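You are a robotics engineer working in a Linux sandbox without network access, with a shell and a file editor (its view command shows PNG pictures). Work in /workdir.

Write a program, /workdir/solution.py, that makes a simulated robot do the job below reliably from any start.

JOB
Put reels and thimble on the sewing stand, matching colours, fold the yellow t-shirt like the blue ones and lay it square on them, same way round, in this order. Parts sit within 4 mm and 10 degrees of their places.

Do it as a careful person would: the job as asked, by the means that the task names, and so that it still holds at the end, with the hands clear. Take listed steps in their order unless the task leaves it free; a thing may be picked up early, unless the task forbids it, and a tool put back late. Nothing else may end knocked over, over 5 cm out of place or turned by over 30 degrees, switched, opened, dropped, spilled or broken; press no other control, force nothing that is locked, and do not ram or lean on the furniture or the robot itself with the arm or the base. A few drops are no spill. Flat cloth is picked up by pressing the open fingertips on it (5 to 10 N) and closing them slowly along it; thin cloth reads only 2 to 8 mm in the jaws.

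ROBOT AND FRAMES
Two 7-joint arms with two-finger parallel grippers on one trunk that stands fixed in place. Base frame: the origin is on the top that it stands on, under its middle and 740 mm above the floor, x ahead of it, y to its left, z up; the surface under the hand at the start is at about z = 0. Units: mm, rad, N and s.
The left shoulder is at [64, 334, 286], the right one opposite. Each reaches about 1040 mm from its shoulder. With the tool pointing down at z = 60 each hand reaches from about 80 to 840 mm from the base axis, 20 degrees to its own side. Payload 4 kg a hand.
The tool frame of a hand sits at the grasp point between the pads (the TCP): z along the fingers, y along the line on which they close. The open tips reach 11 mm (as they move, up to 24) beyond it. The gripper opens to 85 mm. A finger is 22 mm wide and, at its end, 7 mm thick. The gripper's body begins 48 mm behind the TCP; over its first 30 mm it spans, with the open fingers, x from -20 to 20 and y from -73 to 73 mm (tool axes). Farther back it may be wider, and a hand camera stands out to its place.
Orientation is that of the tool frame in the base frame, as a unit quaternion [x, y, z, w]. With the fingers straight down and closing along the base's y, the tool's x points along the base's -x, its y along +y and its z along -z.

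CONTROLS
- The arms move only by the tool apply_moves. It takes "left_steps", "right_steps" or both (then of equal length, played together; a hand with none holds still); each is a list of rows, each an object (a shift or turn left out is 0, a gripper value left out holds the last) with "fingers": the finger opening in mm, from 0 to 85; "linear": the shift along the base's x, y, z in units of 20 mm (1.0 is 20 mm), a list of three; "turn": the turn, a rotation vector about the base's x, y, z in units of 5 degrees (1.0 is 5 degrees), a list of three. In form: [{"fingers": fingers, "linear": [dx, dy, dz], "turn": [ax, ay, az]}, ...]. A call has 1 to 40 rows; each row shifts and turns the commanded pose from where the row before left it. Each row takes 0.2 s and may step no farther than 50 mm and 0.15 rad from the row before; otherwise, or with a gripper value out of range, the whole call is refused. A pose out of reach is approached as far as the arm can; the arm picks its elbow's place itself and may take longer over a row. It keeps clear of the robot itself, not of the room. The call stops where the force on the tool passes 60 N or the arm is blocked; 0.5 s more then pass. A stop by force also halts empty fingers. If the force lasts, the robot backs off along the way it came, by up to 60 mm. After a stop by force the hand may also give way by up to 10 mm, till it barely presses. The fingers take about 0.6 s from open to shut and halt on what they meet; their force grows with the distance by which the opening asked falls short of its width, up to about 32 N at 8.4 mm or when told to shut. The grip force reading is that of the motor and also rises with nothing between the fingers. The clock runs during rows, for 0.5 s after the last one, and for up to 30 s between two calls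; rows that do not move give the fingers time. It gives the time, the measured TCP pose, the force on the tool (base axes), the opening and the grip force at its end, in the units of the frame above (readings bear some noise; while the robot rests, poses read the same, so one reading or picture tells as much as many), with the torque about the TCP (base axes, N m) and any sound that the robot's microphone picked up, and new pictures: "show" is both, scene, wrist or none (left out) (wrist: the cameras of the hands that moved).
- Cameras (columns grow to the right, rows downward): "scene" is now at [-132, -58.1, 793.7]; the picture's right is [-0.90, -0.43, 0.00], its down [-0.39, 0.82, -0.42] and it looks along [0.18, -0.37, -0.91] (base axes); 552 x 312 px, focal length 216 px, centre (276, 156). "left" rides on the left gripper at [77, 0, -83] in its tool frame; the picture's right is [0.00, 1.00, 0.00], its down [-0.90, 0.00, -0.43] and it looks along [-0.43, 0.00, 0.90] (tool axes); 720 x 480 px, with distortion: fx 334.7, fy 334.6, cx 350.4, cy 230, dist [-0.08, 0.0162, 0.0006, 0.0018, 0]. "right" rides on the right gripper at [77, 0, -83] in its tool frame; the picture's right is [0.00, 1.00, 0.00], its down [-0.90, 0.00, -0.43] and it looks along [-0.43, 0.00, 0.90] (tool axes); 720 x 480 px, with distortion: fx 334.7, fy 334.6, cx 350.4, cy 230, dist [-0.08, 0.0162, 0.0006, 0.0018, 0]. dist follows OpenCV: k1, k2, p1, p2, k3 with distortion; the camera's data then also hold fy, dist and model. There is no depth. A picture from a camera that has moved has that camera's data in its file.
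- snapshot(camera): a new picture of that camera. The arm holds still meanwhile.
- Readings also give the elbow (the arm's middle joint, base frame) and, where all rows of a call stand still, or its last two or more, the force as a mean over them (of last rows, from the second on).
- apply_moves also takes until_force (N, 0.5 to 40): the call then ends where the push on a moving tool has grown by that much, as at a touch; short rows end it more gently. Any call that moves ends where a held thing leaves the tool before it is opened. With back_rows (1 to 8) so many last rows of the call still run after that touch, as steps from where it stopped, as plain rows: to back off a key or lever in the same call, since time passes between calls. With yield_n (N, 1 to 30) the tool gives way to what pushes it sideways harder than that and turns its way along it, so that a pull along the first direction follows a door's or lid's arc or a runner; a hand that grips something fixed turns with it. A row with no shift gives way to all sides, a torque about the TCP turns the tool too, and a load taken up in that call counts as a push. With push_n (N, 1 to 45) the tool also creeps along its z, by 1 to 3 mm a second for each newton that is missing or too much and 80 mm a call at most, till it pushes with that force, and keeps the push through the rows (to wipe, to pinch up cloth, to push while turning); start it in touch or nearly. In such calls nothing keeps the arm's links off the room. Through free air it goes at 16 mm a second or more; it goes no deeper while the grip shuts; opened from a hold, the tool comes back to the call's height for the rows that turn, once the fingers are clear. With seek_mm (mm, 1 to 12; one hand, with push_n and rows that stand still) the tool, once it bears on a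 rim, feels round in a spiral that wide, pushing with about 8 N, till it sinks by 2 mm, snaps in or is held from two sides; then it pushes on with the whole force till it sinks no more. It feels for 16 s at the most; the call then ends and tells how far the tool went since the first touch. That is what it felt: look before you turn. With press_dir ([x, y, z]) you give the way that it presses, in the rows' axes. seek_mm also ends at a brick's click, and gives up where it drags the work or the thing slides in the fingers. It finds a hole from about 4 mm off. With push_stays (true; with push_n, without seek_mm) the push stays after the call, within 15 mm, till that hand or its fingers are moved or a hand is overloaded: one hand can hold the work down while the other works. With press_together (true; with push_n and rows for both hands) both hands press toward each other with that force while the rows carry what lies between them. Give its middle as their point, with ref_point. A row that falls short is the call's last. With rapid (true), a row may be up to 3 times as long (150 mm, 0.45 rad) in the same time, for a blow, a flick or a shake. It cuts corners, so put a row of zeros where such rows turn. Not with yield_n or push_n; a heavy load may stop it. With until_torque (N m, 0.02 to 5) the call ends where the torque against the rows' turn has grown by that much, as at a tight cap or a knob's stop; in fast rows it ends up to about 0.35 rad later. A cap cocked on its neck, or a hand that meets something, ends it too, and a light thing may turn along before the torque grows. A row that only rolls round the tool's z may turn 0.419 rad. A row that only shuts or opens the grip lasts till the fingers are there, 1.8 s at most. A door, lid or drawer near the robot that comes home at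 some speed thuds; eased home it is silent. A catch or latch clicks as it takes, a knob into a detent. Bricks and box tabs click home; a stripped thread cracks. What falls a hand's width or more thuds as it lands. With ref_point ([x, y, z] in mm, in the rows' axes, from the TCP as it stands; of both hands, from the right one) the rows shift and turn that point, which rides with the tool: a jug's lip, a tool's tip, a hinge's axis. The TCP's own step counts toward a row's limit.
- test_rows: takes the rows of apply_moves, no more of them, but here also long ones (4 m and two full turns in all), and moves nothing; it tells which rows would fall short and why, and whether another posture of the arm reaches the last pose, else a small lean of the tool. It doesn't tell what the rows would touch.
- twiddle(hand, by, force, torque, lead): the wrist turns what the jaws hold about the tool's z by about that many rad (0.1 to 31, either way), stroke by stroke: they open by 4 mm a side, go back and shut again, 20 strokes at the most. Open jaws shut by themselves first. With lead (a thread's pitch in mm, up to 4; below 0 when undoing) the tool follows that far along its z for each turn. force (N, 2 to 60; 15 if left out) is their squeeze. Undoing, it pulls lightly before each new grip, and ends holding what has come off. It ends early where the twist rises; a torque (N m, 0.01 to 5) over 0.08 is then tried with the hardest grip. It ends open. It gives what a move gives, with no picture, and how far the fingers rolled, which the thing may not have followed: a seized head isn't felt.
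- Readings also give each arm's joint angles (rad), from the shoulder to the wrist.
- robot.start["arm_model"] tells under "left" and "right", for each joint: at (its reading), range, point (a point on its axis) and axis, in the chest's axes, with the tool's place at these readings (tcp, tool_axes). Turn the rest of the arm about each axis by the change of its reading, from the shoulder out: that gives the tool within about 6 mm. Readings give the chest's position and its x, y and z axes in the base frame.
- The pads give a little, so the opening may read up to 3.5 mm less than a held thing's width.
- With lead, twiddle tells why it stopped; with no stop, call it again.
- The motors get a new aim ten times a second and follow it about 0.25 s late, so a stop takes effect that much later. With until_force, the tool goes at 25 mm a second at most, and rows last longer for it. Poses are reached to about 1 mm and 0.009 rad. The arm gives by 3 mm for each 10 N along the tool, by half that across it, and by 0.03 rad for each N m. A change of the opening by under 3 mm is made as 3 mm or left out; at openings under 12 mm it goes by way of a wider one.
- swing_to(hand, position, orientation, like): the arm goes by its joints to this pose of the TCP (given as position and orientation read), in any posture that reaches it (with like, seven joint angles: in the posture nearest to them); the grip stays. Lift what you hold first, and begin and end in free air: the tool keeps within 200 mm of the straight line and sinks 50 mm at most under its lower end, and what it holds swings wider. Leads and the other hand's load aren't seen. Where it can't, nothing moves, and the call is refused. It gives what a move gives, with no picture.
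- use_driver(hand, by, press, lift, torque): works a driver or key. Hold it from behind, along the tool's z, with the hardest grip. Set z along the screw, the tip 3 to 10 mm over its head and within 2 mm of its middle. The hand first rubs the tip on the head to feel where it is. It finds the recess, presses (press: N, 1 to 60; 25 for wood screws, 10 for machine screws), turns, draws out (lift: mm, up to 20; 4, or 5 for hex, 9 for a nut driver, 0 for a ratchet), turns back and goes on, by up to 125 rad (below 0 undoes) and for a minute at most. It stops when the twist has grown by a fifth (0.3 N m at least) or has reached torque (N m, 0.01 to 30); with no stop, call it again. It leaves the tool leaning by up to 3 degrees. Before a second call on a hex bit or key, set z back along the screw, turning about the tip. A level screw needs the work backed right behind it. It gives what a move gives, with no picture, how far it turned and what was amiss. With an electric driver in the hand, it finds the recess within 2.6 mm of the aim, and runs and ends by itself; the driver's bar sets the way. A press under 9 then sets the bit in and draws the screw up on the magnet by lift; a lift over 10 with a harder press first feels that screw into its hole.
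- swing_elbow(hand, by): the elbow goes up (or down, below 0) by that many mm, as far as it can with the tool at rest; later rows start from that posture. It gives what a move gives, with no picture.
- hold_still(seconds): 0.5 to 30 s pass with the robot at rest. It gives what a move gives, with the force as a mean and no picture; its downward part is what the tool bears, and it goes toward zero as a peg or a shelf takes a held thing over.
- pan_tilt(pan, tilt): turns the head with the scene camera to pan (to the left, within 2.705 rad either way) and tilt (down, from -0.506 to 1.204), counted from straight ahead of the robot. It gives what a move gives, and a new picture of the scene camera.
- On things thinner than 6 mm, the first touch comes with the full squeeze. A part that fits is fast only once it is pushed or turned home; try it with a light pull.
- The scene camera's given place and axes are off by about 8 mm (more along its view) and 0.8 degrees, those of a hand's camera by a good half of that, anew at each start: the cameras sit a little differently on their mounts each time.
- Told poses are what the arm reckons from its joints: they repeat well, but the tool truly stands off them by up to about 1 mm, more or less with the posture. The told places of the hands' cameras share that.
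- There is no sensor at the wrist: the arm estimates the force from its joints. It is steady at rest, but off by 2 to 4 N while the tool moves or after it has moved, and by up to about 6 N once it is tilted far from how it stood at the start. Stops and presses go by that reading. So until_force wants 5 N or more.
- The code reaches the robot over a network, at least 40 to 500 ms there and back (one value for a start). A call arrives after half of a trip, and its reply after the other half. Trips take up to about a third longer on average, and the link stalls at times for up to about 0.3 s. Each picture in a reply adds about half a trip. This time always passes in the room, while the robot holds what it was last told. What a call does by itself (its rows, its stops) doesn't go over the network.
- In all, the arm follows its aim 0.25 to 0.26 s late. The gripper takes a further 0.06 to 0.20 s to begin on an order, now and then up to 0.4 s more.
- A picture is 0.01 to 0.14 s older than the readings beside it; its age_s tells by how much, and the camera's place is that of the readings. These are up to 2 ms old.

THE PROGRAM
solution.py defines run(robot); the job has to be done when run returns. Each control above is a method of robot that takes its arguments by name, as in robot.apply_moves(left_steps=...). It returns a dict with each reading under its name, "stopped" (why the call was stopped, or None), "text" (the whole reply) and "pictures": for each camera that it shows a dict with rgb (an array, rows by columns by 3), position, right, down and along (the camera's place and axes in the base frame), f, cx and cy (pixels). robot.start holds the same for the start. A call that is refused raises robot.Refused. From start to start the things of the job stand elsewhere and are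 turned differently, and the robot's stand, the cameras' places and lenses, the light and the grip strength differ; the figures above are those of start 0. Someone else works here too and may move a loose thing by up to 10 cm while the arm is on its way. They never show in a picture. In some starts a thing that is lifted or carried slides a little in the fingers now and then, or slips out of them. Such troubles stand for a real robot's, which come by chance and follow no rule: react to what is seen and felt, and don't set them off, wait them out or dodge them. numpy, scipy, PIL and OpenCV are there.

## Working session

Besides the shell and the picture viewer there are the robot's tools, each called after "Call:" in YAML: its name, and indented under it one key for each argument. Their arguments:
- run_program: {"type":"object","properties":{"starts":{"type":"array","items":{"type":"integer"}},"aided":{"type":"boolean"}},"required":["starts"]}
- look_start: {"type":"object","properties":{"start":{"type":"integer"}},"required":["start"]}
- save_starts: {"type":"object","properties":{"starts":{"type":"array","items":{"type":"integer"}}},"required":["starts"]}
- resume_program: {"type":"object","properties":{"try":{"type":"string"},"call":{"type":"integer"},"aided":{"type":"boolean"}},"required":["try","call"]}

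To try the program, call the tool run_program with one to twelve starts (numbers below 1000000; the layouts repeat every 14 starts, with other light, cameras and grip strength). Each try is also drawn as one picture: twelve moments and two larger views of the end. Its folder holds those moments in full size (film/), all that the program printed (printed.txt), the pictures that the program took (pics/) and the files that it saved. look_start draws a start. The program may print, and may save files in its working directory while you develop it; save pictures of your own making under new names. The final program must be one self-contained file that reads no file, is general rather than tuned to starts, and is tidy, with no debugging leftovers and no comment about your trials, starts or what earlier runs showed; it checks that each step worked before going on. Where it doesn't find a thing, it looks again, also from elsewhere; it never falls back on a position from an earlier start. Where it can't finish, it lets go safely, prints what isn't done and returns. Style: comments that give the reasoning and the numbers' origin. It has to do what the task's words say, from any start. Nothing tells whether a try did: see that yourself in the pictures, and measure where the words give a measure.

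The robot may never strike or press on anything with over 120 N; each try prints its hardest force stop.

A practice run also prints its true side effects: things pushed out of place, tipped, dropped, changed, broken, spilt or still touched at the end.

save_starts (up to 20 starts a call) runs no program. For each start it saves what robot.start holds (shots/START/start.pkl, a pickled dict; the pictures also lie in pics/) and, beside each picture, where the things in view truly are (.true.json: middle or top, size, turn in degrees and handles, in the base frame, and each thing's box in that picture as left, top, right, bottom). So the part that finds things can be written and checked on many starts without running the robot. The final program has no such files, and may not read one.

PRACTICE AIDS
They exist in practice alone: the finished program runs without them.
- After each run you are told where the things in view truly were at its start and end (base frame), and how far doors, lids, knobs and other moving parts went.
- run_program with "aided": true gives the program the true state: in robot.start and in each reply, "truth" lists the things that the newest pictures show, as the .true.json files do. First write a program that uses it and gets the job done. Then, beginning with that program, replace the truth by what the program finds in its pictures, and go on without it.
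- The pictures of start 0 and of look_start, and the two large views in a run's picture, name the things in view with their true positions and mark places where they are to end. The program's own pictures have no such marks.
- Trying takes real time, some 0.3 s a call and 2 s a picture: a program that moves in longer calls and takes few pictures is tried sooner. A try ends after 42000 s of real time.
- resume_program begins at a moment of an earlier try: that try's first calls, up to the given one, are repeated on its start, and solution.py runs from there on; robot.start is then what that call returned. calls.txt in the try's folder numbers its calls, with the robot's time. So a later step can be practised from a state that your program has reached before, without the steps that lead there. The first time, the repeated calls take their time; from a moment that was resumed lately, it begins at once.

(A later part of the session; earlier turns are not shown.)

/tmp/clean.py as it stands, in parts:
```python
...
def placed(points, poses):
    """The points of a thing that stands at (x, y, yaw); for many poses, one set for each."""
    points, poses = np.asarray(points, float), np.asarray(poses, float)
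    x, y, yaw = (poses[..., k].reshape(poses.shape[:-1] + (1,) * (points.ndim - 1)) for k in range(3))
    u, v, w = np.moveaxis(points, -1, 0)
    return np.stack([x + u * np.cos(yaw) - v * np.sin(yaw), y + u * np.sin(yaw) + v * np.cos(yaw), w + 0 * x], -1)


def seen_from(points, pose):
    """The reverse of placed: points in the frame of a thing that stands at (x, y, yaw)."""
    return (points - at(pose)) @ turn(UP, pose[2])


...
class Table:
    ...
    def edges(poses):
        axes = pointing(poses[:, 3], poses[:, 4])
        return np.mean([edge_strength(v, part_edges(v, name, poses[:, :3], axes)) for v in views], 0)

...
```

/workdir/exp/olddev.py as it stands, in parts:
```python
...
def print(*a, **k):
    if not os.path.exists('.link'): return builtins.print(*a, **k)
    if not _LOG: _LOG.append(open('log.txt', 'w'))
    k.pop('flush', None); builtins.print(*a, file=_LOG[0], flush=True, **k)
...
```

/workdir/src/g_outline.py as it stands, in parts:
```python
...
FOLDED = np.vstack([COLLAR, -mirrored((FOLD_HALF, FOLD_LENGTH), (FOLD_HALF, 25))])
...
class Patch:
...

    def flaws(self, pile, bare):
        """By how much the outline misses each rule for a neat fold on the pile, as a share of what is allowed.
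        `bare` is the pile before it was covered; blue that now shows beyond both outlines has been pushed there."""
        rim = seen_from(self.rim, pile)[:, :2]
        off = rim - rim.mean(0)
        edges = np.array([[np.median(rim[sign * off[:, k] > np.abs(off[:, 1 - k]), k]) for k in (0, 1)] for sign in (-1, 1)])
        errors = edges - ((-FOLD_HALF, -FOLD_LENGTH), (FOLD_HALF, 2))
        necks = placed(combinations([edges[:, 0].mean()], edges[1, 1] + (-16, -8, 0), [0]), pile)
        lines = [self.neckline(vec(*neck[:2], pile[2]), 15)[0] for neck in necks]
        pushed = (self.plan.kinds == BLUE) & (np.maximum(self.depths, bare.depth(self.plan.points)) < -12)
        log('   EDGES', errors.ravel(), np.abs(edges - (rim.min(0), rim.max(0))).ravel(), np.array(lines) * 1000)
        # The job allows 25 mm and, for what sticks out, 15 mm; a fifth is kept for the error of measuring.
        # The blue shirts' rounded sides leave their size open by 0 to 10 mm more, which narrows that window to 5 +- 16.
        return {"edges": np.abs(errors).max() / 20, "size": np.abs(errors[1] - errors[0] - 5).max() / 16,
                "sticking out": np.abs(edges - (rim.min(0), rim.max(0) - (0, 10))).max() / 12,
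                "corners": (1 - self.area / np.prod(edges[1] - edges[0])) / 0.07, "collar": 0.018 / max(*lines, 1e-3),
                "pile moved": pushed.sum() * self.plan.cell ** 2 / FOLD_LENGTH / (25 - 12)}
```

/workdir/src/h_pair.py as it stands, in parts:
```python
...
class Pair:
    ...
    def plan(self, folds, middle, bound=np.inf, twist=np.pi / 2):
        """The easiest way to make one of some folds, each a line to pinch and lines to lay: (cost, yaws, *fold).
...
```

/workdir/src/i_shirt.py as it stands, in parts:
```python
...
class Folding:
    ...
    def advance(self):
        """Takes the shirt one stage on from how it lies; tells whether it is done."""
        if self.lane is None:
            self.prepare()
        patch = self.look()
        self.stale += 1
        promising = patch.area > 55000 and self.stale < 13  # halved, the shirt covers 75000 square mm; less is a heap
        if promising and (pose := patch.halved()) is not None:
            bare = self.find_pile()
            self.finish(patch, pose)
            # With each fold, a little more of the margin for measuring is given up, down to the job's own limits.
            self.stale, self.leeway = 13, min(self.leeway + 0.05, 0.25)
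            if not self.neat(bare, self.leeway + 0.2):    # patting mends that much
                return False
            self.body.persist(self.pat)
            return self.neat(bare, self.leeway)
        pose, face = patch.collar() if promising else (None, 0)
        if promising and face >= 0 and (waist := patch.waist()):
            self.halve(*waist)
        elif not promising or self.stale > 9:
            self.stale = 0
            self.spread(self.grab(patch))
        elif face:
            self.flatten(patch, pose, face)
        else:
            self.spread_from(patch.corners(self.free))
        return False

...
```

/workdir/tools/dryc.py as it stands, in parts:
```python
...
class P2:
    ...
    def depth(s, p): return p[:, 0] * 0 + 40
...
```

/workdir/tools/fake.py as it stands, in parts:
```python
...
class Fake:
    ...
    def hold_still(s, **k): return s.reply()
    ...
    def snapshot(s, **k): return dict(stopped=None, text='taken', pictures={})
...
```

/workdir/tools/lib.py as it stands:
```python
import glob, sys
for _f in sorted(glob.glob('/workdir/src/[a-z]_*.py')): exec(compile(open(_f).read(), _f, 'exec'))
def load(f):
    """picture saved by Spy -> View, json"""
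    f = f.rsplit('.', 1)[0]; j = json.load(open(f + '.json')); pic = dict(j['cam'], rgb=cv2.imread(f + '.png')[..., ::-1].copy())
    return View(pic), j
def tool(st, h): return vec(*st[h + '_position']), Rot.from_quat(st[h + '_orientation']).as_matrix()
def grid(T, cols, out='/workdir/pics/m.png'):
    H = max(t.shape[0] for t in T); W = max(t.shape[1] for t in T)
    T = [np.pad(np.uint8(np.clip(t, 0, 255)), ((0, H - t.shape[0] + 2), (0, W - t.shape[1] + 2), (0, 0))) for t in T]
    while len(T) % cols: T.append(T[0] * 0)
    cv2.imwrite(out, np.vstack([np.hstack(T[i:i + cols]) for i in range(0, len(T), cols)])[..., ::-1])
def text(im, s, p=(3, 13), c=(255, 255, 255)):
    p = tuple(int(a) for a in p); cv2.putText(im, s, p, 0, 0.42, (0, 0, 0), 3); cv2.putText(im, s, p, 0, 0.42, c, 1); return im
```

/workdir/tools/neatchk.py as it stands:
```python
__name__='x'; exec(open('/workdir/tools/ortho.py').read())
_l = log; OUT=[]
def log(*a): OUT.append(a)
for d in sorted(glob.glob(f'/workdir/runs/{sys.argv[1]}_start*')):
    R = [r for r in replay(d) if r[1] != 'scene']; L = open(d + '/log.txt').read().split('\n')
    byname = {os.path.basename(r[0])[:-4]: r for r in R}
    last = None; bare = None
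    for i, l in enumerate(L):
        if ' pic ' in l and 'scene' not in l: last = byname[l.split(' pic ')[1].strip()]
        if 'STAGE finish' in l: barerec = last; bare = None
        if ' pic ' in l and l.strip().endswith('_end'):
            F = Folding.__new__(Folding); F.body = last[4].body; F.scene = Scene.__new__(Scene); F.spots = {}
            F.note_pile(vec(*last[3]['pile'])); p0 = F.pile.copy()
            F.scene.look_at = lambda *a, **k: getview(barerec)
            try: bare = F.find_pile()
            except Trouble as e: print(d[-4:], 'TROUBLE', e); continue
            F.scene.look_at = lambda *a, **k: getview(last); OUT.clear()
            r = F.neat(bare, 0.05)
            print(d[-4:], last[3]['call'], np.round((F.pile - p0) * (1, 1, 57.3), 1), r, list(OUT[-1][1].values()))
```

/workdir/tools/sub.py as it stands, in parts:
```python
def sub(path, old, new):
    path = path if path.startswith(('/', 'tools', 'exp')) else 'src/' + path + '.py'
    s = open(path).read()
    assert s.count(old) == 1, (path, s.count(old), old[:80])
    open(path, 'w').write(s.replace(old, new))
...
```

```bash
cd /workdir; python3 - <<'E'
exec(open('/workdir/tools/sub.py').read())
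sub('g_outline', '''    def flaws(self, pile, bare):''', '''    def creases(self, pose, top):
        """How unevenly the cloth under y = top is shaded, in folds that are wider than its weave and narrower than 2 cm:
        0.016 to 0.036 where it is smooth, 0.05 with a pleat."""
        inside = np.float32(self.depths > 4)
        fine, coarse = (np.divide(*(cv2.GaussianBlur(image, (0, 0), blur / self.plan.cell) + 1e-6
                                    for image in (self.plan.colour[..., 2] * inside, inside))) for blur in (2.5, 10))
        chest = (self.depths > 14) & (seen_from(self.plan.points, pose)[..., 1] < top)
        return (fine - coarse)[chest].std() if chest.any() else np.inf

    def flaws(self, pile, bare):''')
sub('g_outline', '''                "corners": (1 - self.area / np.prod(edges[1] - edges[0])) / 0.07, "collar": 0.018 / max(*lines, 1e-3),
''', '''                "corners": -self.depth(bare.rim).min() / 22, "creases": self.creases(pile, edges[1, 1] - 75) / 0.038,
                "collar": 0.018 / max(*lines, 1e-3),
''')
E
cat tools/sub.py; sed -i 's/^            print(d\[-4:\], last/            print(d[-4:], F.__dict__.get("x", ""), last/' tools/neatchk.py; python3 tools/neatchk.py 030; python3 tools/neatchk.py 028; python3 tools/cleanends.py 031 | cut -c1-5,90-
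```

```text
def sub(path, old, new):
    path = path if path.startswith(('/', 'tools', 'exp')) else 'src/' + path + '.py'
    s = open(path).read()
    assert s.count(old) == 1, (path, s.count(old), old[:80])
    open(path, 'w').write(s.replace(old, new))
def between(path, first, last, new):
    """replace from `first` up to (not including) `last`; last=None: to the end"""
    path = path if path.startswith(('/', 'tools', 'exp')) else 'src/' + path + '.py'
    s = open(path).read()
    assert s.count(first) == 1, (path, s.count(first), first)
    a = s.index(first); b = len(s) if last is None else s.index(last, a + 1)
    open(path, 'w').write(s[:a] + new + s[b:])
1036  190 [ 0.7  1.1 -0.7] False [0.43, 0.39, 1.4, 0.78, 1.06, 0.47, 0.0]
1036  364 [ 0.3  0.4 -0.1] False [0.38, 0.29, 0.91, 0.68, 1.47, 0.54, 0.0]
1036  382 [ 0.3  0.4 -0.1] True [0.47, 0.18, 0.79, 0.33, 0.82, 0.58, 0.0]
1037  170 [-0.7 -1.6  1.4] True [0.17, 0.29, 0.29, 0.51, 0.84, 0.47, 0.0]
1037  187 [-0.7 -1.6  1.4] True [0.16, 0.18, 0.34, 0.51, 0.68, 0.44, 0.0]
1038  291 [-0.2  0.3 -0.1] False [0.46, 0.36, 1.46, 0.36, 1.25, 0.72, 0.0]
1040  249 [-0.4  0.2 -0.1] False [0.36, 0.38, 0.45, 2.38, 0.56, 0.4, 0.0]
1040  338 [-0.1  0.2  0.1] False [0.19, 0.17, 0.88, 2.16, 0.59, 0.43, 0.0]
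1041  202 [-1.  -3.6  1.6] True [0.47, 0.36, 0.33, 0.36, 0.7, 0.41, 0.0]
1041  217 [-1.  -3.6  1.6] True [0.54, 0.62, 0.26, 0.32, 0.58, 0.41, 0.0]
1043  154 [-0.1 -1.4 -1.1] False [0.09, 0.21, 1.12, 0.34, 1.05, 0.38, 0.0]
1043  170 [-0.1 -1.4 -1.1] True [0.2, 0.21, 0.92, 0.51, 0.62, 0.35, 0.0]
1044  247 [ 0.9  1.  -1.1] True [0.67, 0.36, 0.63, 0.66, 0.86, 0.41, 0.0]
1044  278 [ 0.9  1.  -1.1] True [0.62, 0.37, 0.54, 0.73, 0.63, 0.38, 0.0]
1046  411 [0.4 0.  0.5] False [0.54, 0.18, 1.45, 0.35, 0.63, 0.42, 0.0]
1047  287 [-0.9 -1.9  1.1] False [0.32, 0.52, 0.41, 0.43, 1.09, 0.43, 0.0]
1047  308 [-0.9 -1.9  1.1] True [0.35, 0.19, 0.41, 0.44, 0.94, 0.5, 0.0]
1048  152 [ 0.1 -0.4  0.3] True [0.45, 0.13, 0.94, 0.35, 0.54, 0.41, 0.0]
1048  167 [ 0.1 -0.4  0.3] True [0.61, 0.31, 0.95, 0.41, 0.6, 0.42, 0.0]
1049  184 [ 0.4  0.5 -0.3] True [0.31, 0.42, 0.37, 0.27, 0.54, 0.41, 0.0]
1049  199 [ 0.4  0.5 -0.3] True [0.28, 0.18, 0.38, 0.18, 0.49, 0.44, 0.0]
1057  158 [-1.1  1.5  2. ] True [0.39, 0.16, 0.69, 0.45, 0.83, 0.48, 0.0]
1057  175 [-1.1  1.5  2. ] True [0.45, 0.39, 0.48, 0.39, 0.49, 0.41, 0.0]
1008  202 [-0.4 -1.3  0.6] True [0.41, 0.46, 0.3, 0.25, 0.67, 0.47, 0.0]
1008  218 [-0.4 -1.3  0.6] True [0.53, 0.63, 0.35, 0.26, 0.51, 0.46, 0.0]
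1009  168 [ 1.9  2.7 -2.4] True [0.12, 0.3, 0.89, 0.27, 0.49, 0.38, 0.0]
1009  184 [ 1.9  2.7 -2.4] True [0.18, 0.11, 0.88, 0.18, 0.53, 0.36, 0.0]
1010  545 [ 1.2  1.7 -0.3] False [0.69, 0.36, 1.37, 0.84, 0.78, 0.33, 0.0]
1011  254 [ 0.9  1.  -1.1] True [0.24, 0.61, 0.4, 0.52, 0.73, 0.42, 0.0]
1011  282 [ 0.9  1.  -1.1] True [0.27, 0.17, 0.3, 0.42, 0.51, 0.38, 0.0]
1012  195 [-0.3 -0.7  0.7] True [0.4, 0.79, 0.32, 0.46, 0.49, 0.48, 0.0]
1012  209 [-0.3 -0.7  0.7] True [0.42, 0.57, 0.24, 0.3, 0.45, 0.39, 0.0]
1013  202 [ 1.1  1.2 -0.9] True [0.29, 0.34, 0.78, 0.94, 0.94, 0.36, 0.0]
1013  217 [ 1.1  1.2 -0.9] True [0.36, 0.42, 0.68, 0.94, 0.89, 0.4, 0.0]
1014  129 [0.5 0.1 0. ] True [0.31, 0.1, 0.92, 0.4, 0.99, 0.42, 0.0]
1014  149 [0.5 0.1 0. ] True [0.44, 0.4, 0.78, 0.41, 0.64, 0.42, 0.0]
1015  189 [-0.2 -0.4 -0.7] False [2.41, 1.9, 1.64, 3.17, 0.84, 18.0, 0.01]
1015  275 [-0.3  1.2  0.6] False [5.93, 7.38, 2.57, 7.12, 0.36, 2.91, 0.0]
1015  471 [-0.8  1.1  0.8] False [1.31, 0.65, 1.4, 1.87, 1.14, 0.37, 0.09]
1015  615 [0.3 0.4 0.4] False [3.15, 3.27, 0.6, 4.01, 0.83, 18.0, 0.0]
1017  142 [ 1.7 -0.5  0.1] True [0.34, 0.08, 0.28, 0.32, 0.72, 0.36, 0.0]
1017  156 [ 1.7 -0.5  0.1] True [0.46, 0.4, 0.25, 0.24, 0.69, 0.36, 0.0]
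1018  296 [-0.  -0.7  0.4] False [0.77, 1.51, 1.17, 0.12, 1.32, 0.42, 0.0]
1018  434 [-0.2 -0.1  0.1] False [0.65, 1.26, 0.75, 0.29, 1.81, 0.39, 0.0]
1018  449 [-0.2 -0.1  0.1] False [0.78, 1.45, 0.7, 0.33, 1.32, 0.38, 0.0]
1019  182 [-0.   0.3 -0.1] True [0.28, 0.27, 0.31, 0.3, 0.51, 0.36, 0.0]
1019  204 [-0.   0.3 -0.1] True [0.26, 0.08, 0.27, 0.29, 0.47, 0.4, 0.0]
1029  279 [-0.7  1.3  1.1] False [0.9, 0.55, 0.85, 0.65, 1.8, 0.45, 0.0]
1029  310 [-0.7  1.3  1.1] False [0.99, 0.8, 0.5, 0.5, 1.29, 0.45, 0.0]
/work
1065 edge': 0.3, 'size': 0.25, 'stic': 0.6, 'corn': 0.41, 'crea': 0.5, 'coll': 0.46, 'pile': 0.19}
1066 edge': 0.66, 'size': 0.72, 'stic': 0.69, 'corn': 1.15, 'crea': 0.6, 'coll': 0.34, 'pile': 0.0}
1067 ': 0.27, 'size': 0.37, 'stic': 0.57, 'corn': 0.13, 'crea': 0.53, 'coll': 0.37, 'pile': 0.05}
1068 ] {'edge': 0.54, 'size': 0.52, 'stic': 0.62, 'corn': 0.66, 'crea': 0.57, 'coll': 0.38, 'pile': 0.06}
1069 ] {'edge': 0.67, 'size': 0.72, 'stic': 0.96, 'corn': 0.31, 'crea': 1.34, 'coll': 0.41, 'pile': 0.0}
1070 ': 0.45, 'size': 0.52, 'stic': 0.58, 'corn': 0.51, 'crea': 0.7, 'coll': 0.43, 'pile': 0.13}
1071 ': 0.31, 'size': 0.48, 'stic': 0.46, 'corn': 0.43, 'crea': 0.66, 'coll': 0.42, 'pile': 0.23}
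1072 edge': 0.42, 'size': 0.62, 'stic': 0.64, 'corn': 0.4, 'crea': 0.65, 'coll': 0.72, 'pile': 0.0}
1073 ] {'edge': 0.65, 'size': 0.51, 'stic': 0.39, 'corn': 0.93, 'crea': 0.64, 'coll': 0.4, 'pile': 0.07}
1074 edge': 0.72, 'size': 0.53, 'stic': 0.88, 'corn': 0.24, 'crea': 0.43, 'coll': 0.57, 'pile': 0.0}
1075 edge': 0.61, 'size': 0.25, 'stic': 0.55, 'corn': 0.48, 'crea': 0.65, 'coll': 0.56, 'pile': 0.04}
```

```bash
cd /workdir; python3 - <<'E'
exec(open('/workdir/tools/sub.py').read())
sub('g_outline', '''"corners": -self.depth(bare.rim).min() / 22,''', '''"corners": -self.depth(placed(FOLDED, pile)).min() / 25,''')
E
(python3 tools/neatchk.py 030; python3 tools/neatchk.py 028) | python3 -c "
import sys
for l in sys.stdin: v=eval(l[l.rindex('['):]); print(l[:10], v[3], end=' | ')"; python3 tools/cleanends.py 031 | sed "s/ .*'corn'//; s/, 'coll.*//" | tr '\n' ' '
```

```text
1036  190  0.8 | 1036  364  0.85 | 1036  382  0.63 | 1037  170  0.87 | 1037  187  0.84 | 1038  291  0.34 | 1040  249  0.24 | 1040  338  0.24 | 1041  202  0.35 | 1041  217  0.3 | 1043  154  0.4 | 1043  170  0.44 | 1044  247  0.67 | 1044  278  0.72 | 1046  411  0.41 | 1047  287  0.34 | 1047  308  0.33 | 1048  152  0.46 | 1048  167  0.4 | 1049  184  0.41 | 1049  199  0.36 | 1057  158  0.45 | 1057  175  0.39 | 1008  202  0.22 | 1008  218  0.11 | 1009  168  0.73 | 1009  184  0.57 | 1010  545  0.87 | 1011  254  0.44 | 1011  282  0.4 | 1012  195  0.69 | 1012  209  0.58 | 1013  202  1.12 | 1013  217  1.12 | 1014  129  0.45 | 1014  149  0.37 | 1015  189  2.77 | 1015  275  6.27 | 1015  471  1.63 | 1015  615  3.54 | 1017  142  0.4 | 1017  156  0.33 | 1018  296  0.18 | 1018  434  0.19 | 1018  449  0.23 | 1019  182  0.28 | 1019  204  0.25 | 1029  279  0.6 | 1029  310  0.4 | /workdir/runs/031_start1064 no pair None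 1065: 0.34, 'crea': 0.5 1066: 1.07, 'crea': 0.6 1067: 0.35, 'crea': 0.53 1068: 0.7, 'crea': 0.57 1069: 0.31, 'crea': 1.34 1070: 0.44, 'crea': 0.7 1071: 0.46, 'crea': 0.66 1072: 0.34, 'crea': 0.65 1073: 0.81, 'crea': 0.64 1074: 0.31, 'crea': 0.43 1075: 0.56, 'crea': 0.65 
```

```bash
cd /workdir; python3 - <<'E'
exec(open('/workdir/tools/sub.py').read())
sub('i_shirt', "self.leeway + 0.2):    # patting mends that much", "self.leeway + 0.45):    # patting may mend that much")
E
grep -v "apply_moves$\|snapshot$\|swing_elbow$\|pan_tilt$" runs/031_start10*/calls.txt | cut -c1-150; cat runs/031_start1071/printed.txt; ls runs/031_start1071/pics | grep png | sed 's/.png//; s/_left/L/; s/_right/R/; s/_scene/S/' | tr '\n' ' '; awk '{printf "%s:%s%s ", $1, $2, substr($4,1,2)=="ap"?"":substr($4,1,7)}' runs/031_start1071/calls.txt
```

```text
runs/031_start1070/calls.txt:289 964.3 s swing_to
runs/031_start1070/calls.txt:291 971.1 s swing_to
runs/031_start1071/calls.txt:155 470.0 s swing_to
runs/031_start1071/calls.txt:160 486.1 s swing_to
runs/031_start1074/calls.txt:115 278.4 s swing_to
000L 000R 000S 001S 002S 003S 007L 007R 008L 008R 010L 010R 013L 015L 018L 019L 027L 036L 044L 051L 059L 066L 074L 081L 090L 099L 100R 108R 110L 110R 120L 120R 126L 126R 138L 138R 151L 151R 163L 163R 165R 205L 205R 207L 207R 217L 217R 222L 222R 233L 233R 243L 243R 257L 257R 258L 258R 273L 273R 283L 283R 285R 307L 324L 332R 333L 1:2.6pan_til 2:5.2pan_til 3:7.0pan_til 4:10.7 5:13.8 6:17.0 7:20.1 8:24.0 9:26.9swing_e 10:33.4 11:37.3 12:39.2swing_e 13:41.7 14:46.6 15:48.1 16:50.5 17:51.6 18:52.8 19:54.4 20:54.5snapsho 21:55.7 22:56.5 23:59.2 24:60.6 25:61.9 26:67.1swing_e 27:69.6 28:70.4 29:72.8 30:73.9 31:75.1 32:78.2 33:78.3snapsho 34:80.3 35:81.0 36:84.1 37:85.5 38:86.8 39:91.2 40:92.0 41:94.5 42:95.7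 43:96.8 44:99.0 45:99.0snapsho 46:101.0 47:101.8 48:104.5 49:105.9 50:107.2 51:112.4 52:114.0 53:116.5 54:117.9 55:119.2 56:120.8 57:120.8snapsho 58:122.1 59:122.8 60:125.6 61:127.1 62:128.5 63:136.6 64:137.4 65:139.7 66:140.9 67:142.0 68:143.8swing_e 69:148.5 70:148.6snapsho 71:149.7 72:151.4 73:152.9 74:171.0 75:172.8 76:174.1 77:176.0 78:178.7 79:196.9 80:198.2swing_e 81:199.9 82:207.8 83:209.9swing_e 84:212.0 85:215.2 86:217.6 87:222.8 88:224.7 89:225.9 90:228.7 91:231.2 92:234.1 93:237.1 94:241.3 95:244.7 96:248.2 97:250.5 98:252.7 99:257.1 100:259.6 101:267.5 102:270.4 103:276.4 104:286.2 105:289.4 106:292.1 107:293.3 108:294.4 109:297.0 110:302.3 111:304.1 112:311.9 113:316.4 114:319.2 115:326.7 116:329.9 117:332.8 118:334.0 119:335.2 120:338.4 121:372.0 122:374.0 123:381.7 124:385.7 125:389.7 126:390.8 127:392.7 128:395.4 129:397.9 130:401.1 131:403.5 132:409.5swing_e 133:412.6 134:415.6 135:417.0swing_e 136:419.7 137:422.4 138:424.9 139:427.3 140:429.1swing_e 141:431.5 142:435.8 143:437.5swing_e 144:440.9 145:444.2 146:447.6 147:451.3 148:454.7 149:458.0 150:460.7 151:462.1 152:465.2 153:466.4 154:467.4 155:470.0swing_t 156:471.9swing_e 157:475.9 158:477.1swing_e 159:478.2 160:486.1swing_t 161:492.6 162:493.8 163:494.9 164:496.1swing_e 165:498.2 166:499.5swing_e 167:501.4 168:503.1swing_e 169:505.4 170:507.2 171:508.4 172:511.0 173:512.6 174:515.5 175:518.3 176:521.8 177:524.2 178:527.6 179:530.9 180:533.7 181:538.1 182:540.7 183:544.1 184:546.3 185:550.6 186:559.8 187:562.9 188:565.9 189:567.8 190:568.9 191:571.4 192:577.0 193:579.6 194:581.0 195:584.3 196:586.9 197:588.8swing_e 198:592.5 199:595.3 200:599.8 201:602.4 202:605.8 203:607.1 204:615.3 205:618.5 206:623.2 207:633.4 208:636.6 209:639.5 210:640.5 211:641.8 212:644.4 213:645.6 214:651.2 215:653.9 216:655.7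 217:663.5 218:668.1 219:670.5 220:678.7 221:684.4 222:685.5 223:686.8 224:688.2swing_e 225:691.9 226:694.9 227:697.8 228:730.3 229:733.5 230:735.2 231:743.0 232:746.4 233:750.4 234:751.5 235:753.4 236:757.7 237:761.0 238:763.3 239:769.3swing_e 240:772.0 241:774.9 242:778.2 243:780.4 244:789.5 245:793.5 246:795.0swing_e 247:798.6 248:800.9swing_e 249:804.3 250:810.2 251:812.2 252:813.3 253:816.3 254:818.9 255:821.6 256:825.1 257:828.2 258:831.0 259:832.8 260:836.2 261:837.1 262:840.6 263:841.8 264:843.0 265:846.6 266:847.8 267:849.3 268:852.8 269:854.0 270:855.3 271:858.9 272:860.1 273:861.2 274:864.4 275:867.6 276:870.2 277:873.1 278:875.7 279:883.4 280:885.6 281:886.9swing_e 282:890.0 283:894.3 
```

View /workdir/runs/031_start1071/film.png

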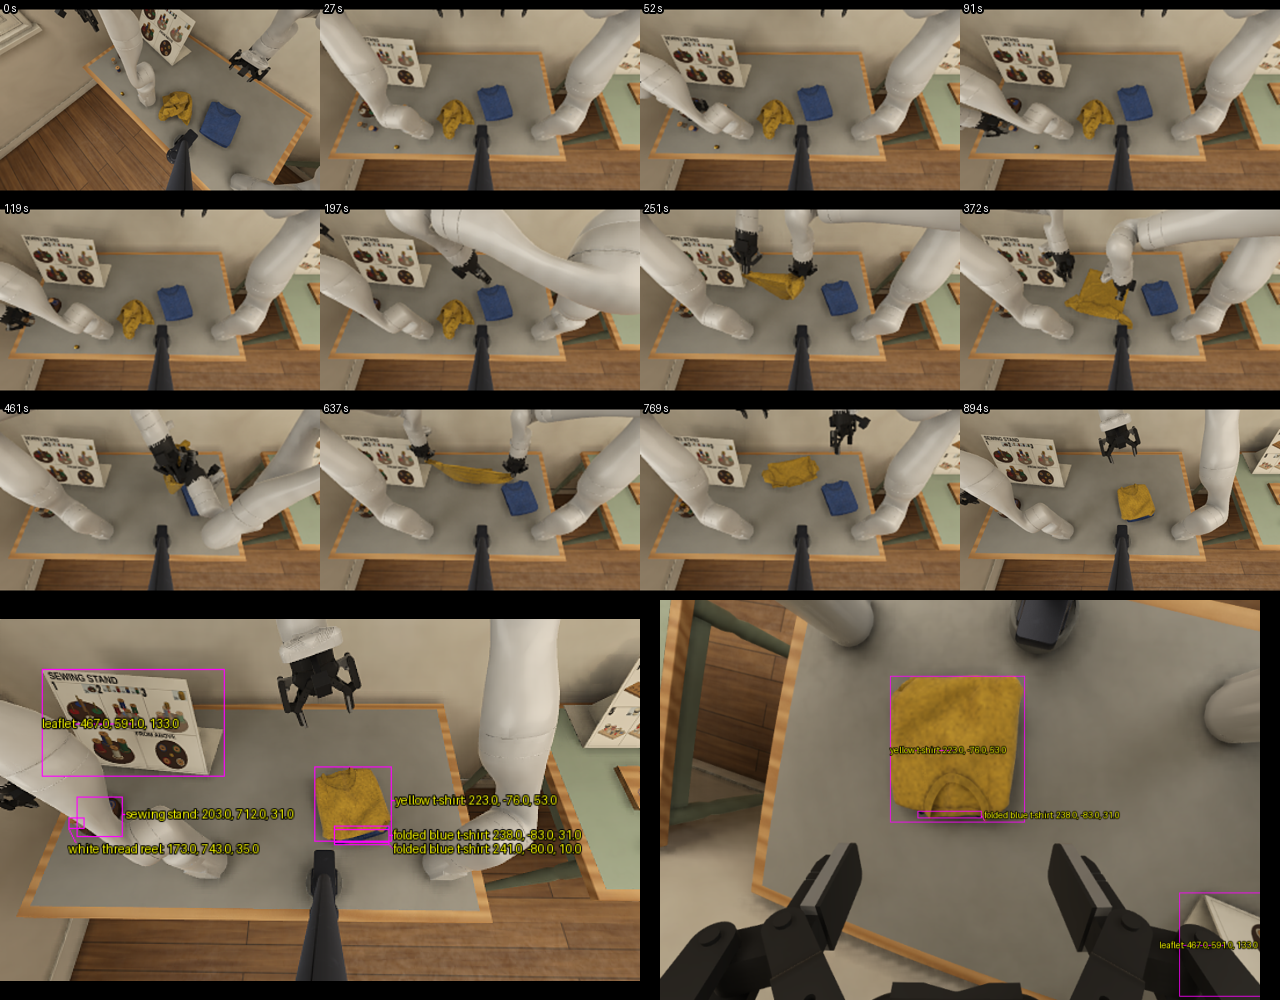

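```bash
cd /workdir; cat > solution.py <<'E'
def run(robot):
    print(robot.start['text']); print(robot.hold_still(seconds=0.5)['text']); robot.snapshot(camera='scene')
E
```

```text
(no output)
```

Call:
resume_program:
  try: "031_start1071"
  call: 152

```text
start 1071: the program ran to its end; ended at 466 s after 2 calls; force stops 1, the hardest at 64 N; side effects: tee pile was pushed out of place; mended tee is still touched; picture: runs/034_start1071/film.png
truly, at the start (base frame, mm): sewing stand middle [204.0, 707.0, 31.0], turned 178.0 degrees; green thread reel middle [201.0, 473.0, 19.0], turned -126.0 degrees; blue thread reel middle [68.0, 632.0, 19.0], turned -85.0 degrees; red thread reel middle [151.0, 578.0, 19.0], turned -63.0 degrees; white thread reel middle [90.0, 708.0, 19.0], turned -43.0 degrees; brass thimble middle [-30.0, 475.0, 12.0], turned 154.0 degrees; yellow t-shirt middle [145.0, 168.0, 33.0], its own corners (two of the hem, then the upper outer ends) [[158.0, 233.0, 2.0], [136.0, 208.0, 1.0], [154.0, 93.0, 1.0], [129.0, 249.0, 1.0]], the middle of its top edge [185.0, 207.0, 30.0], 21% lying open; folded blue t-shirt middle [242.0, -75.0, 31.0], turned -76.0 degrees; folded blue t-shirt middle [244.0, -77.0, 10.0], turned -79.0 degrees
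truly, at the end (base frame, mm): sewing stand middle [203.0, 712.0, 31.0], turned 178.0 degrees; green thread reel middle [171.0, 682.0, 35.0], turned -104.0 degrees; blue thread reel middle [232.0, 680.0, 35.0], turned -81.0 degrees; red thread reel middle [235.0, 741.0, 35.0], turned -63.0 degrees; white thread reel middle [173.0, 743.0, 35.0], turned -65.0 degrees; brass thimble middle [203.0, 713.0, 56.0], turned 58.0 degrees; yellow t-shirt middle [242.0, -65.0, 243.0], its own corners (two of the hem, then the upper outer ends) [[272.0, -32.0, 199.0], [212.0, -14.0, 77.0], [249.0, -86.0, 59.0], [203.0, -17.0, 229.0]], the middle of its top edge [276.0, -107.0, 198.0], 12% lying open; folded blue t-shirt middle [276.0, -231.0, 31.0], turned -77.0 degrees; folded blue t-shirt middle [278.0, -226.0, 10.0], turned -77.0 degrees
time_s: 465.2
left_position: [225.8, -46.7, 399.9]
left_orientation: [0.941, -0.009, -0.166, 0.293]
left_ft_force: [0.2, 0.7, 0.5]
left_ft_torque: [0.22, 0.02, 0.32]
left_grip_width: 3.6
left_grasp_force: 24.4
left_joint angles: [0.524, 0.072, -0.148, 1.714, -0.696, 1.311, -0.482]
left_elbow: [88.1, 319.8, 706.1]
right_position: [313.5, -61.9, 444.3]
right_orientation: [-0.569, 0.416, -0.385, 0.596]
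right_ft_force: [-3.4, -5.8, -1.0]
right_ft_torque: [-0.17, -0.24, 0.44]
right_grip_width: 30.0
right_grasp_force: 0.1
right_joint angles: [0.326, 0.169, -1.553, 2.562, 1.716, 1.686, 2.101]
right_elbow: [125.0, -319.9, 702.1]
right joints allow a turn about the tool's z of: [0.0, 0.0]
chest position: [-0.1, -0.1, 285.9]
chest axes: [[1.0, 0.0, 0.0], [0.0, 1.0, 0.0], [0.0, 0.0, 1.0]]
head pan, tilt: [0.002, 1.15]
stops so far: 2, the hardest at 64 N
stopped in row 2 (right hand): the force on the tool passed its limit at 64 N (the readings are from after the stop) (hand on the other arm); the commanded pose is now the measured one
time_s: 466.2
left_position: [226.0, -47.3, 400.0]
left_orientation: [0.941, -0.008, -0.166, 0.294]
left_ft_force: [0.6, -0.1, 1.0]
left_mean force: [0.47, -0.07, 0.85]
left_ft_torque: [0.19, 0.1, 0.27]
left_grip_width: 3.6
left_grasp_force: 25.4
left_joint angles: [0.524, 0.072, -0.148, 1.712, -0.696, 1.311, -0.483]
left_elbow: [88.1, 319.8, 706.1]
right_position: [313.7, -61.8, 443.5]
right_orientation: [-0.571, 0.422, -0.384, 0.591]
right_ft_force: [-3.8, -4.5, -1.1]
right_mean force: [-3.6, -4.51, -1.01]
right_ft_torque: [-0.26, -0.3, 0.34]
right_grip_width: 30.0
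right_grasp_force: 0.0
right_joint angles: [0.298, 0.169, -1.581, 2.55, 1.703, 1.677, 2.115]
right_elbow: [124.9, -322.0, 702.0]
chest position: [-0.1, -0.1, 285.9]
chest axes: [[1.0, 0.0, 0.0], [0.0, 1.0, 0.0], [0.0, 0.0, 1.0]]
head pan, tilt: [0.002, 1.15]
stops so far: 2, the hardest at 64 N
```

```bash
cd /workdir; cp old/solution_031.py solution.py
```

```text
(no output)
```

```bash
cd /workdir; cmp solution.py old/solution_031.py && echo "solution = 031 clean"; grep -n "passed its limit" runs/02[4-9]*/log.txt runs/030*/log.txt | sed 's/F\[[^]]*\]//g' | cut -c1-330; cat src/e_scene.py
```

```text
solution = 031 clean
runs/025_start33/log.txt:234:#162 lay 20 t469 +5.3 r50 l:[138,476,65] w2.0  q[-1.0,0.5,0.2,2.4,-0.2,0.6,-1.8] r:[138,-35,57] w2.4  q[1.2,0.5,-0.1,2.3,0.2,0.4,-1.5] stopped in row 20 (left hand): the force on the tool passed its limit at 64 N (the readings are from after the stop) ['hardest press of base, trunk or arm so far: 120
runs/025_start33/log.txt:235:   TROUBLE stopped in row 20 (left hand): the force on the tool passed its limit at 64 N (the readings are from after the stop); the commanded pose is now the measured one
runs/025_start35/log.txt:362:#232 lay 20 t689 +2.7 r27 l:[360,525,241] w2.8  q[-0.4,0.2,0.2,1.9,-0.0,1.0,0.6] r:[344,93,212] w1.6  q[1.2,0.6,0.4,1.4,-0.2,1.2,-0.8] stopped in row 10 (left hand): the force on the tool passed its limit at 92 N (the readings are from after the stop) ['stops so far: 1, the hardest at 92 N']
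runs/025_start35/log.txt:363:   TROUBLE stopped in row 10 (left hand): the force on the tool passed its limit at 92 N (the readings are from after the stop); the commanded pose is now the measured one
runs/025_start35/log.txt:402:#257 lay 20 t762 +3.6 r34 l:[256,575,171] w2.5  q[-0.6,0.2,0.2,2.1,0.1,0.9,0.7] r:[249,48,139] w3.1  q[1.3,0.5,0.2,1.8,-0.1,0.8,-1.0] stopped in row 15 (left hand): the force on the tool passed its limit at 78 N (the readings are from after the stop) ['stops so far: 2, the hardest at 92 N']
runs/025_start35/log.txt:403:   TROUBLE stopped in row 15 (left hand): the force on the tool passed its limit at 78 N (the readings are from after the stop); the commanded pose is now the measured one
runs/027_start63/log.txt:391:#223 lay 13 t723 +2.6 r36 l:[368,426,163] w2.4  q[-0.6,0.2,-0.5,2.2,0.3,0.7,0.5] r:[160,34,138] w2.8  q[1.2,0.4,-0.0,1.9,-0.0,0.9,-1.7] stopped in row 9 (left hand): the force on the tool passed its limit at 74 N (the readings are from after the stop) ['stops so far: 1, the hardest at 74 N']
runs/027_start63/log.txt:392:   TROUBLE stopped in row 9 (left hand): the force on the tool passed its limit at 74 N (the readings are from after the stop); the commanded pose is now the measured one


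# ---------------------------------------------------------------- the survey

YAWS = np.arange(16) * np.pi / 8
DOWN = tool_axes(-UP, X)
CAMERA = vec(77, 0, -83)    # a hand camera's place in its tool frame


def leaning(yaw, lean=0.0):
    """Fingers down with the camera toward `yaw`; a lean swings the fingers to the camera's side and lifts it."""
    return turn(UP, yaw) @ turn(Y, -lean) @ DOWN


def viewpoint(spot, R, angle, distance, fingers=None):
    """The hand's place from which its camera sees a spot this far off the fingers' direction."""
    return Key(spot - R @ (CAMERA + distance * vec(-np.sin(angle), 0, np.cos(angle))), R, fingers)


def grip_cost(body, hand, key):
    """How awkward a grip is for the arm, and for the open fingers between other things."""
    q, cost = body.posture(hand, key, rounds=6)
    cost += 2 * sum(norm(p - key.p) < 60 for p in body.missed[hand])
    pads = key.p + np.outer((0.5, -0.5), (key.fingers + 8) * key.R[:, 1])
    return cost + 0.01 * q[6] ** 2 + 0.005 * (np.maximum(22 - body.room.gap(pads), 0) ** 2).sum()


class Scene:
    """The robot with what it knows of the top and the larger things on it."""

    def __init__(self, robot):
        self.body = Body(robot)
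        self.eyes = Eyes(self.body)
        self.table, self.cloth = None, {}

    def explore(self):
        """Finds the top with the head alone, so that the hands know where they may go to look closer."""
        room = self.body.room
        sweep = [self.eyes.view("scene", self.body.call("pan_tilt", pan=pan, tilt=1.15)["pictures"]["scene"])
                 for pan in (-1.1, 1.1, 0)]
        self.table = Table(sweep)
        room.low, room.high = self.table.walls
        views = self.survey()
        # The head sees the far edge up to 3 cm off, and a wall may stand behind it.
        self.table = Table(sweep + views + self.overlook((self.table.edges[1, 0] - 130) * X))
        room.low, room.high = self.table.walls
        leaflet = find_leaflet(sweep + views, self.table)
        if leaflet is not None:
            # Its print shows a stand and reels, so it is masked in every picture.
            self.eyes.leaflet = placed(LEAFLET_BULK, leaflet)
            rows = ((25, 30, 75), (75, 35, 170), (150, 50, 270))  # from the foot: distance, radius, height
            room.things["leaflet"] = [(*placed((along, back, 0), leaflet)[:2], radius, height)
                                      for back, radius, height in rows for along in range(-180, 181, 45)]
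            for view in views:
                view.cover(self.eyes.leaflet)
        self.note_cloth(views)
        return views

    def survey(self, variant=0):
        """Pictures of the whole top from four places along it; each variant looks from other sides."""
        (_, right), (front, left) = self.table.edges
        x = np.clip(front - 110, 330, 400) - (0, 50, 50, -60)[variant % 4]
        stations = np.linspace(left - 190, right + 190, 4)
        views = []
        for ys in (stations[1::2], stations[::2]):
            yaw = (0, 1.1, -1.1, 0)[variant % 4]
            lean = 0.45 - np.arctan2(x + CAMERA[0] - self.table.middle[0], 500) if yaw == 0 else 0.15
            reply = self.body.move({h: Key(vec(x, y, 420), leaning(yaw, lean), 85) for h, y in zip(HANDS, ys)},
                                   show="wrist")
            views += [self.eyes.view(h, reply["pictures"][h]) for h in HANDS]
        return views

    def note_cloth(self, views):
        """Tells the planner where the shirts lie."""
        plan = Plan(views, self.table.middle, np.ptp(self.table.edges, axis=0) / 2, cell=6.0, z=20.0)
        for name, kind, height in (("pile", BLUE, 45), ("shirt", YELLOW, 65)):
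            patch = plan.patch(plan.kinds == kind)
            if patch.any():
                rim = plan.contour(patch)[::4]
                self.cloth[name] = rim.mean(0)
                self.body.room.things[name] = [(*(p + 12 * unit(rim.mean(0) - p))[:2], 15, height) for p in rim]

    def open_spot(self, hand, near):
        """A place on the bare top, in easy reach of a hand and not far from a point."""
        spots = self.table.spots(20)
        free = np.minimum(self.body.room.gap(spots), self.table.inside(spots) + 30)
        stretch = np.abs(norm(spots - at(self.body.arm[hand].shoulder)) - 420)
        return spots[np.argmin(0.3 * stretch + 0.05 * norm(spots - near) - np.minimum(free, 110))]

    def look_from(self, hand, *keys):
        return self.eyes.view(hand, self.body.travel(hand, *keys, show="wrist")["pictures"][hand])

    def look_at(self, spot, slant, distance, sides=YAWS, aims=(0.45, 0.15)):
        """A picture of a spot, `slant` rad off the vertical, from as near to one of some sides as an arm can."""
        body, options = self.body, []
        for hand in sorted(HANDS, key=lambda h: norm(body.arm[h].shoulder - spot)):
            if not options or cheapest(options)[0] > 0.6:
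                # The other arm can swing aside, but its shoulder stays.
                other = body.balls(OTHER[hand], body.posture(OTHER[hand], body.rest(OTHER[hand], 0.9))[0])
                for yaw in sides[0] + YAWS[::2]:
                    for R, angle in zip((leaning(yaw, aims[0] - slant), leaning(yaw + np.pi, aims[1] + slant)), aims):
                        # Where the hand has to lean, it is placed anew so that the spot stays in the picture.
                        q, cost = body.posture(hand, viewpoint(spot, R, angle, distance), other=other, rounds=8)
                        key = viewpoint(spot, body.arm[hand].pose(q)[1], angle, distance, 85)
                        cost += grip_cost(body, hand, key) + 0.5 * np.abs(wrap(yaw - vec(*sides))).min() ** 2
                        options.append((cost + 0.02 * norm(turn_between(body.axes(hand), R)), hand, key))
        _, hand, key = cheapest(options)
        body.make_way(hand, [key])
        view = self.look_from(hand, key)
        if norm(body.axes(hand)[:, 2] - key.R[:, 2]) > 0.2:
            body.missed[hand].append(key.p)
            raise Trouble(f"the {hand} hand had to lean so far that its picture is cut off")
        return view

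    def overlook(self, spot):
        """A picture from each hand; together they show 48 by 100 cm about a spot, clear of the fingers."""
        lean = max(spot[0] + 260 - self.body.room.high[0], 0) / 490    # upright, a hand takes up 26 cm beyond the spot
        keys = {h: viewpoint(at(spot) + SIDE[h] * 140 * Y, leaning(0, lean), 0.33, 490, 85) for h in HANDS}
        reply = self.body.move(keys, show="wrist")
        return [self.eyes.view(h, reply["pictures"][h]) for h in HANDS]
```

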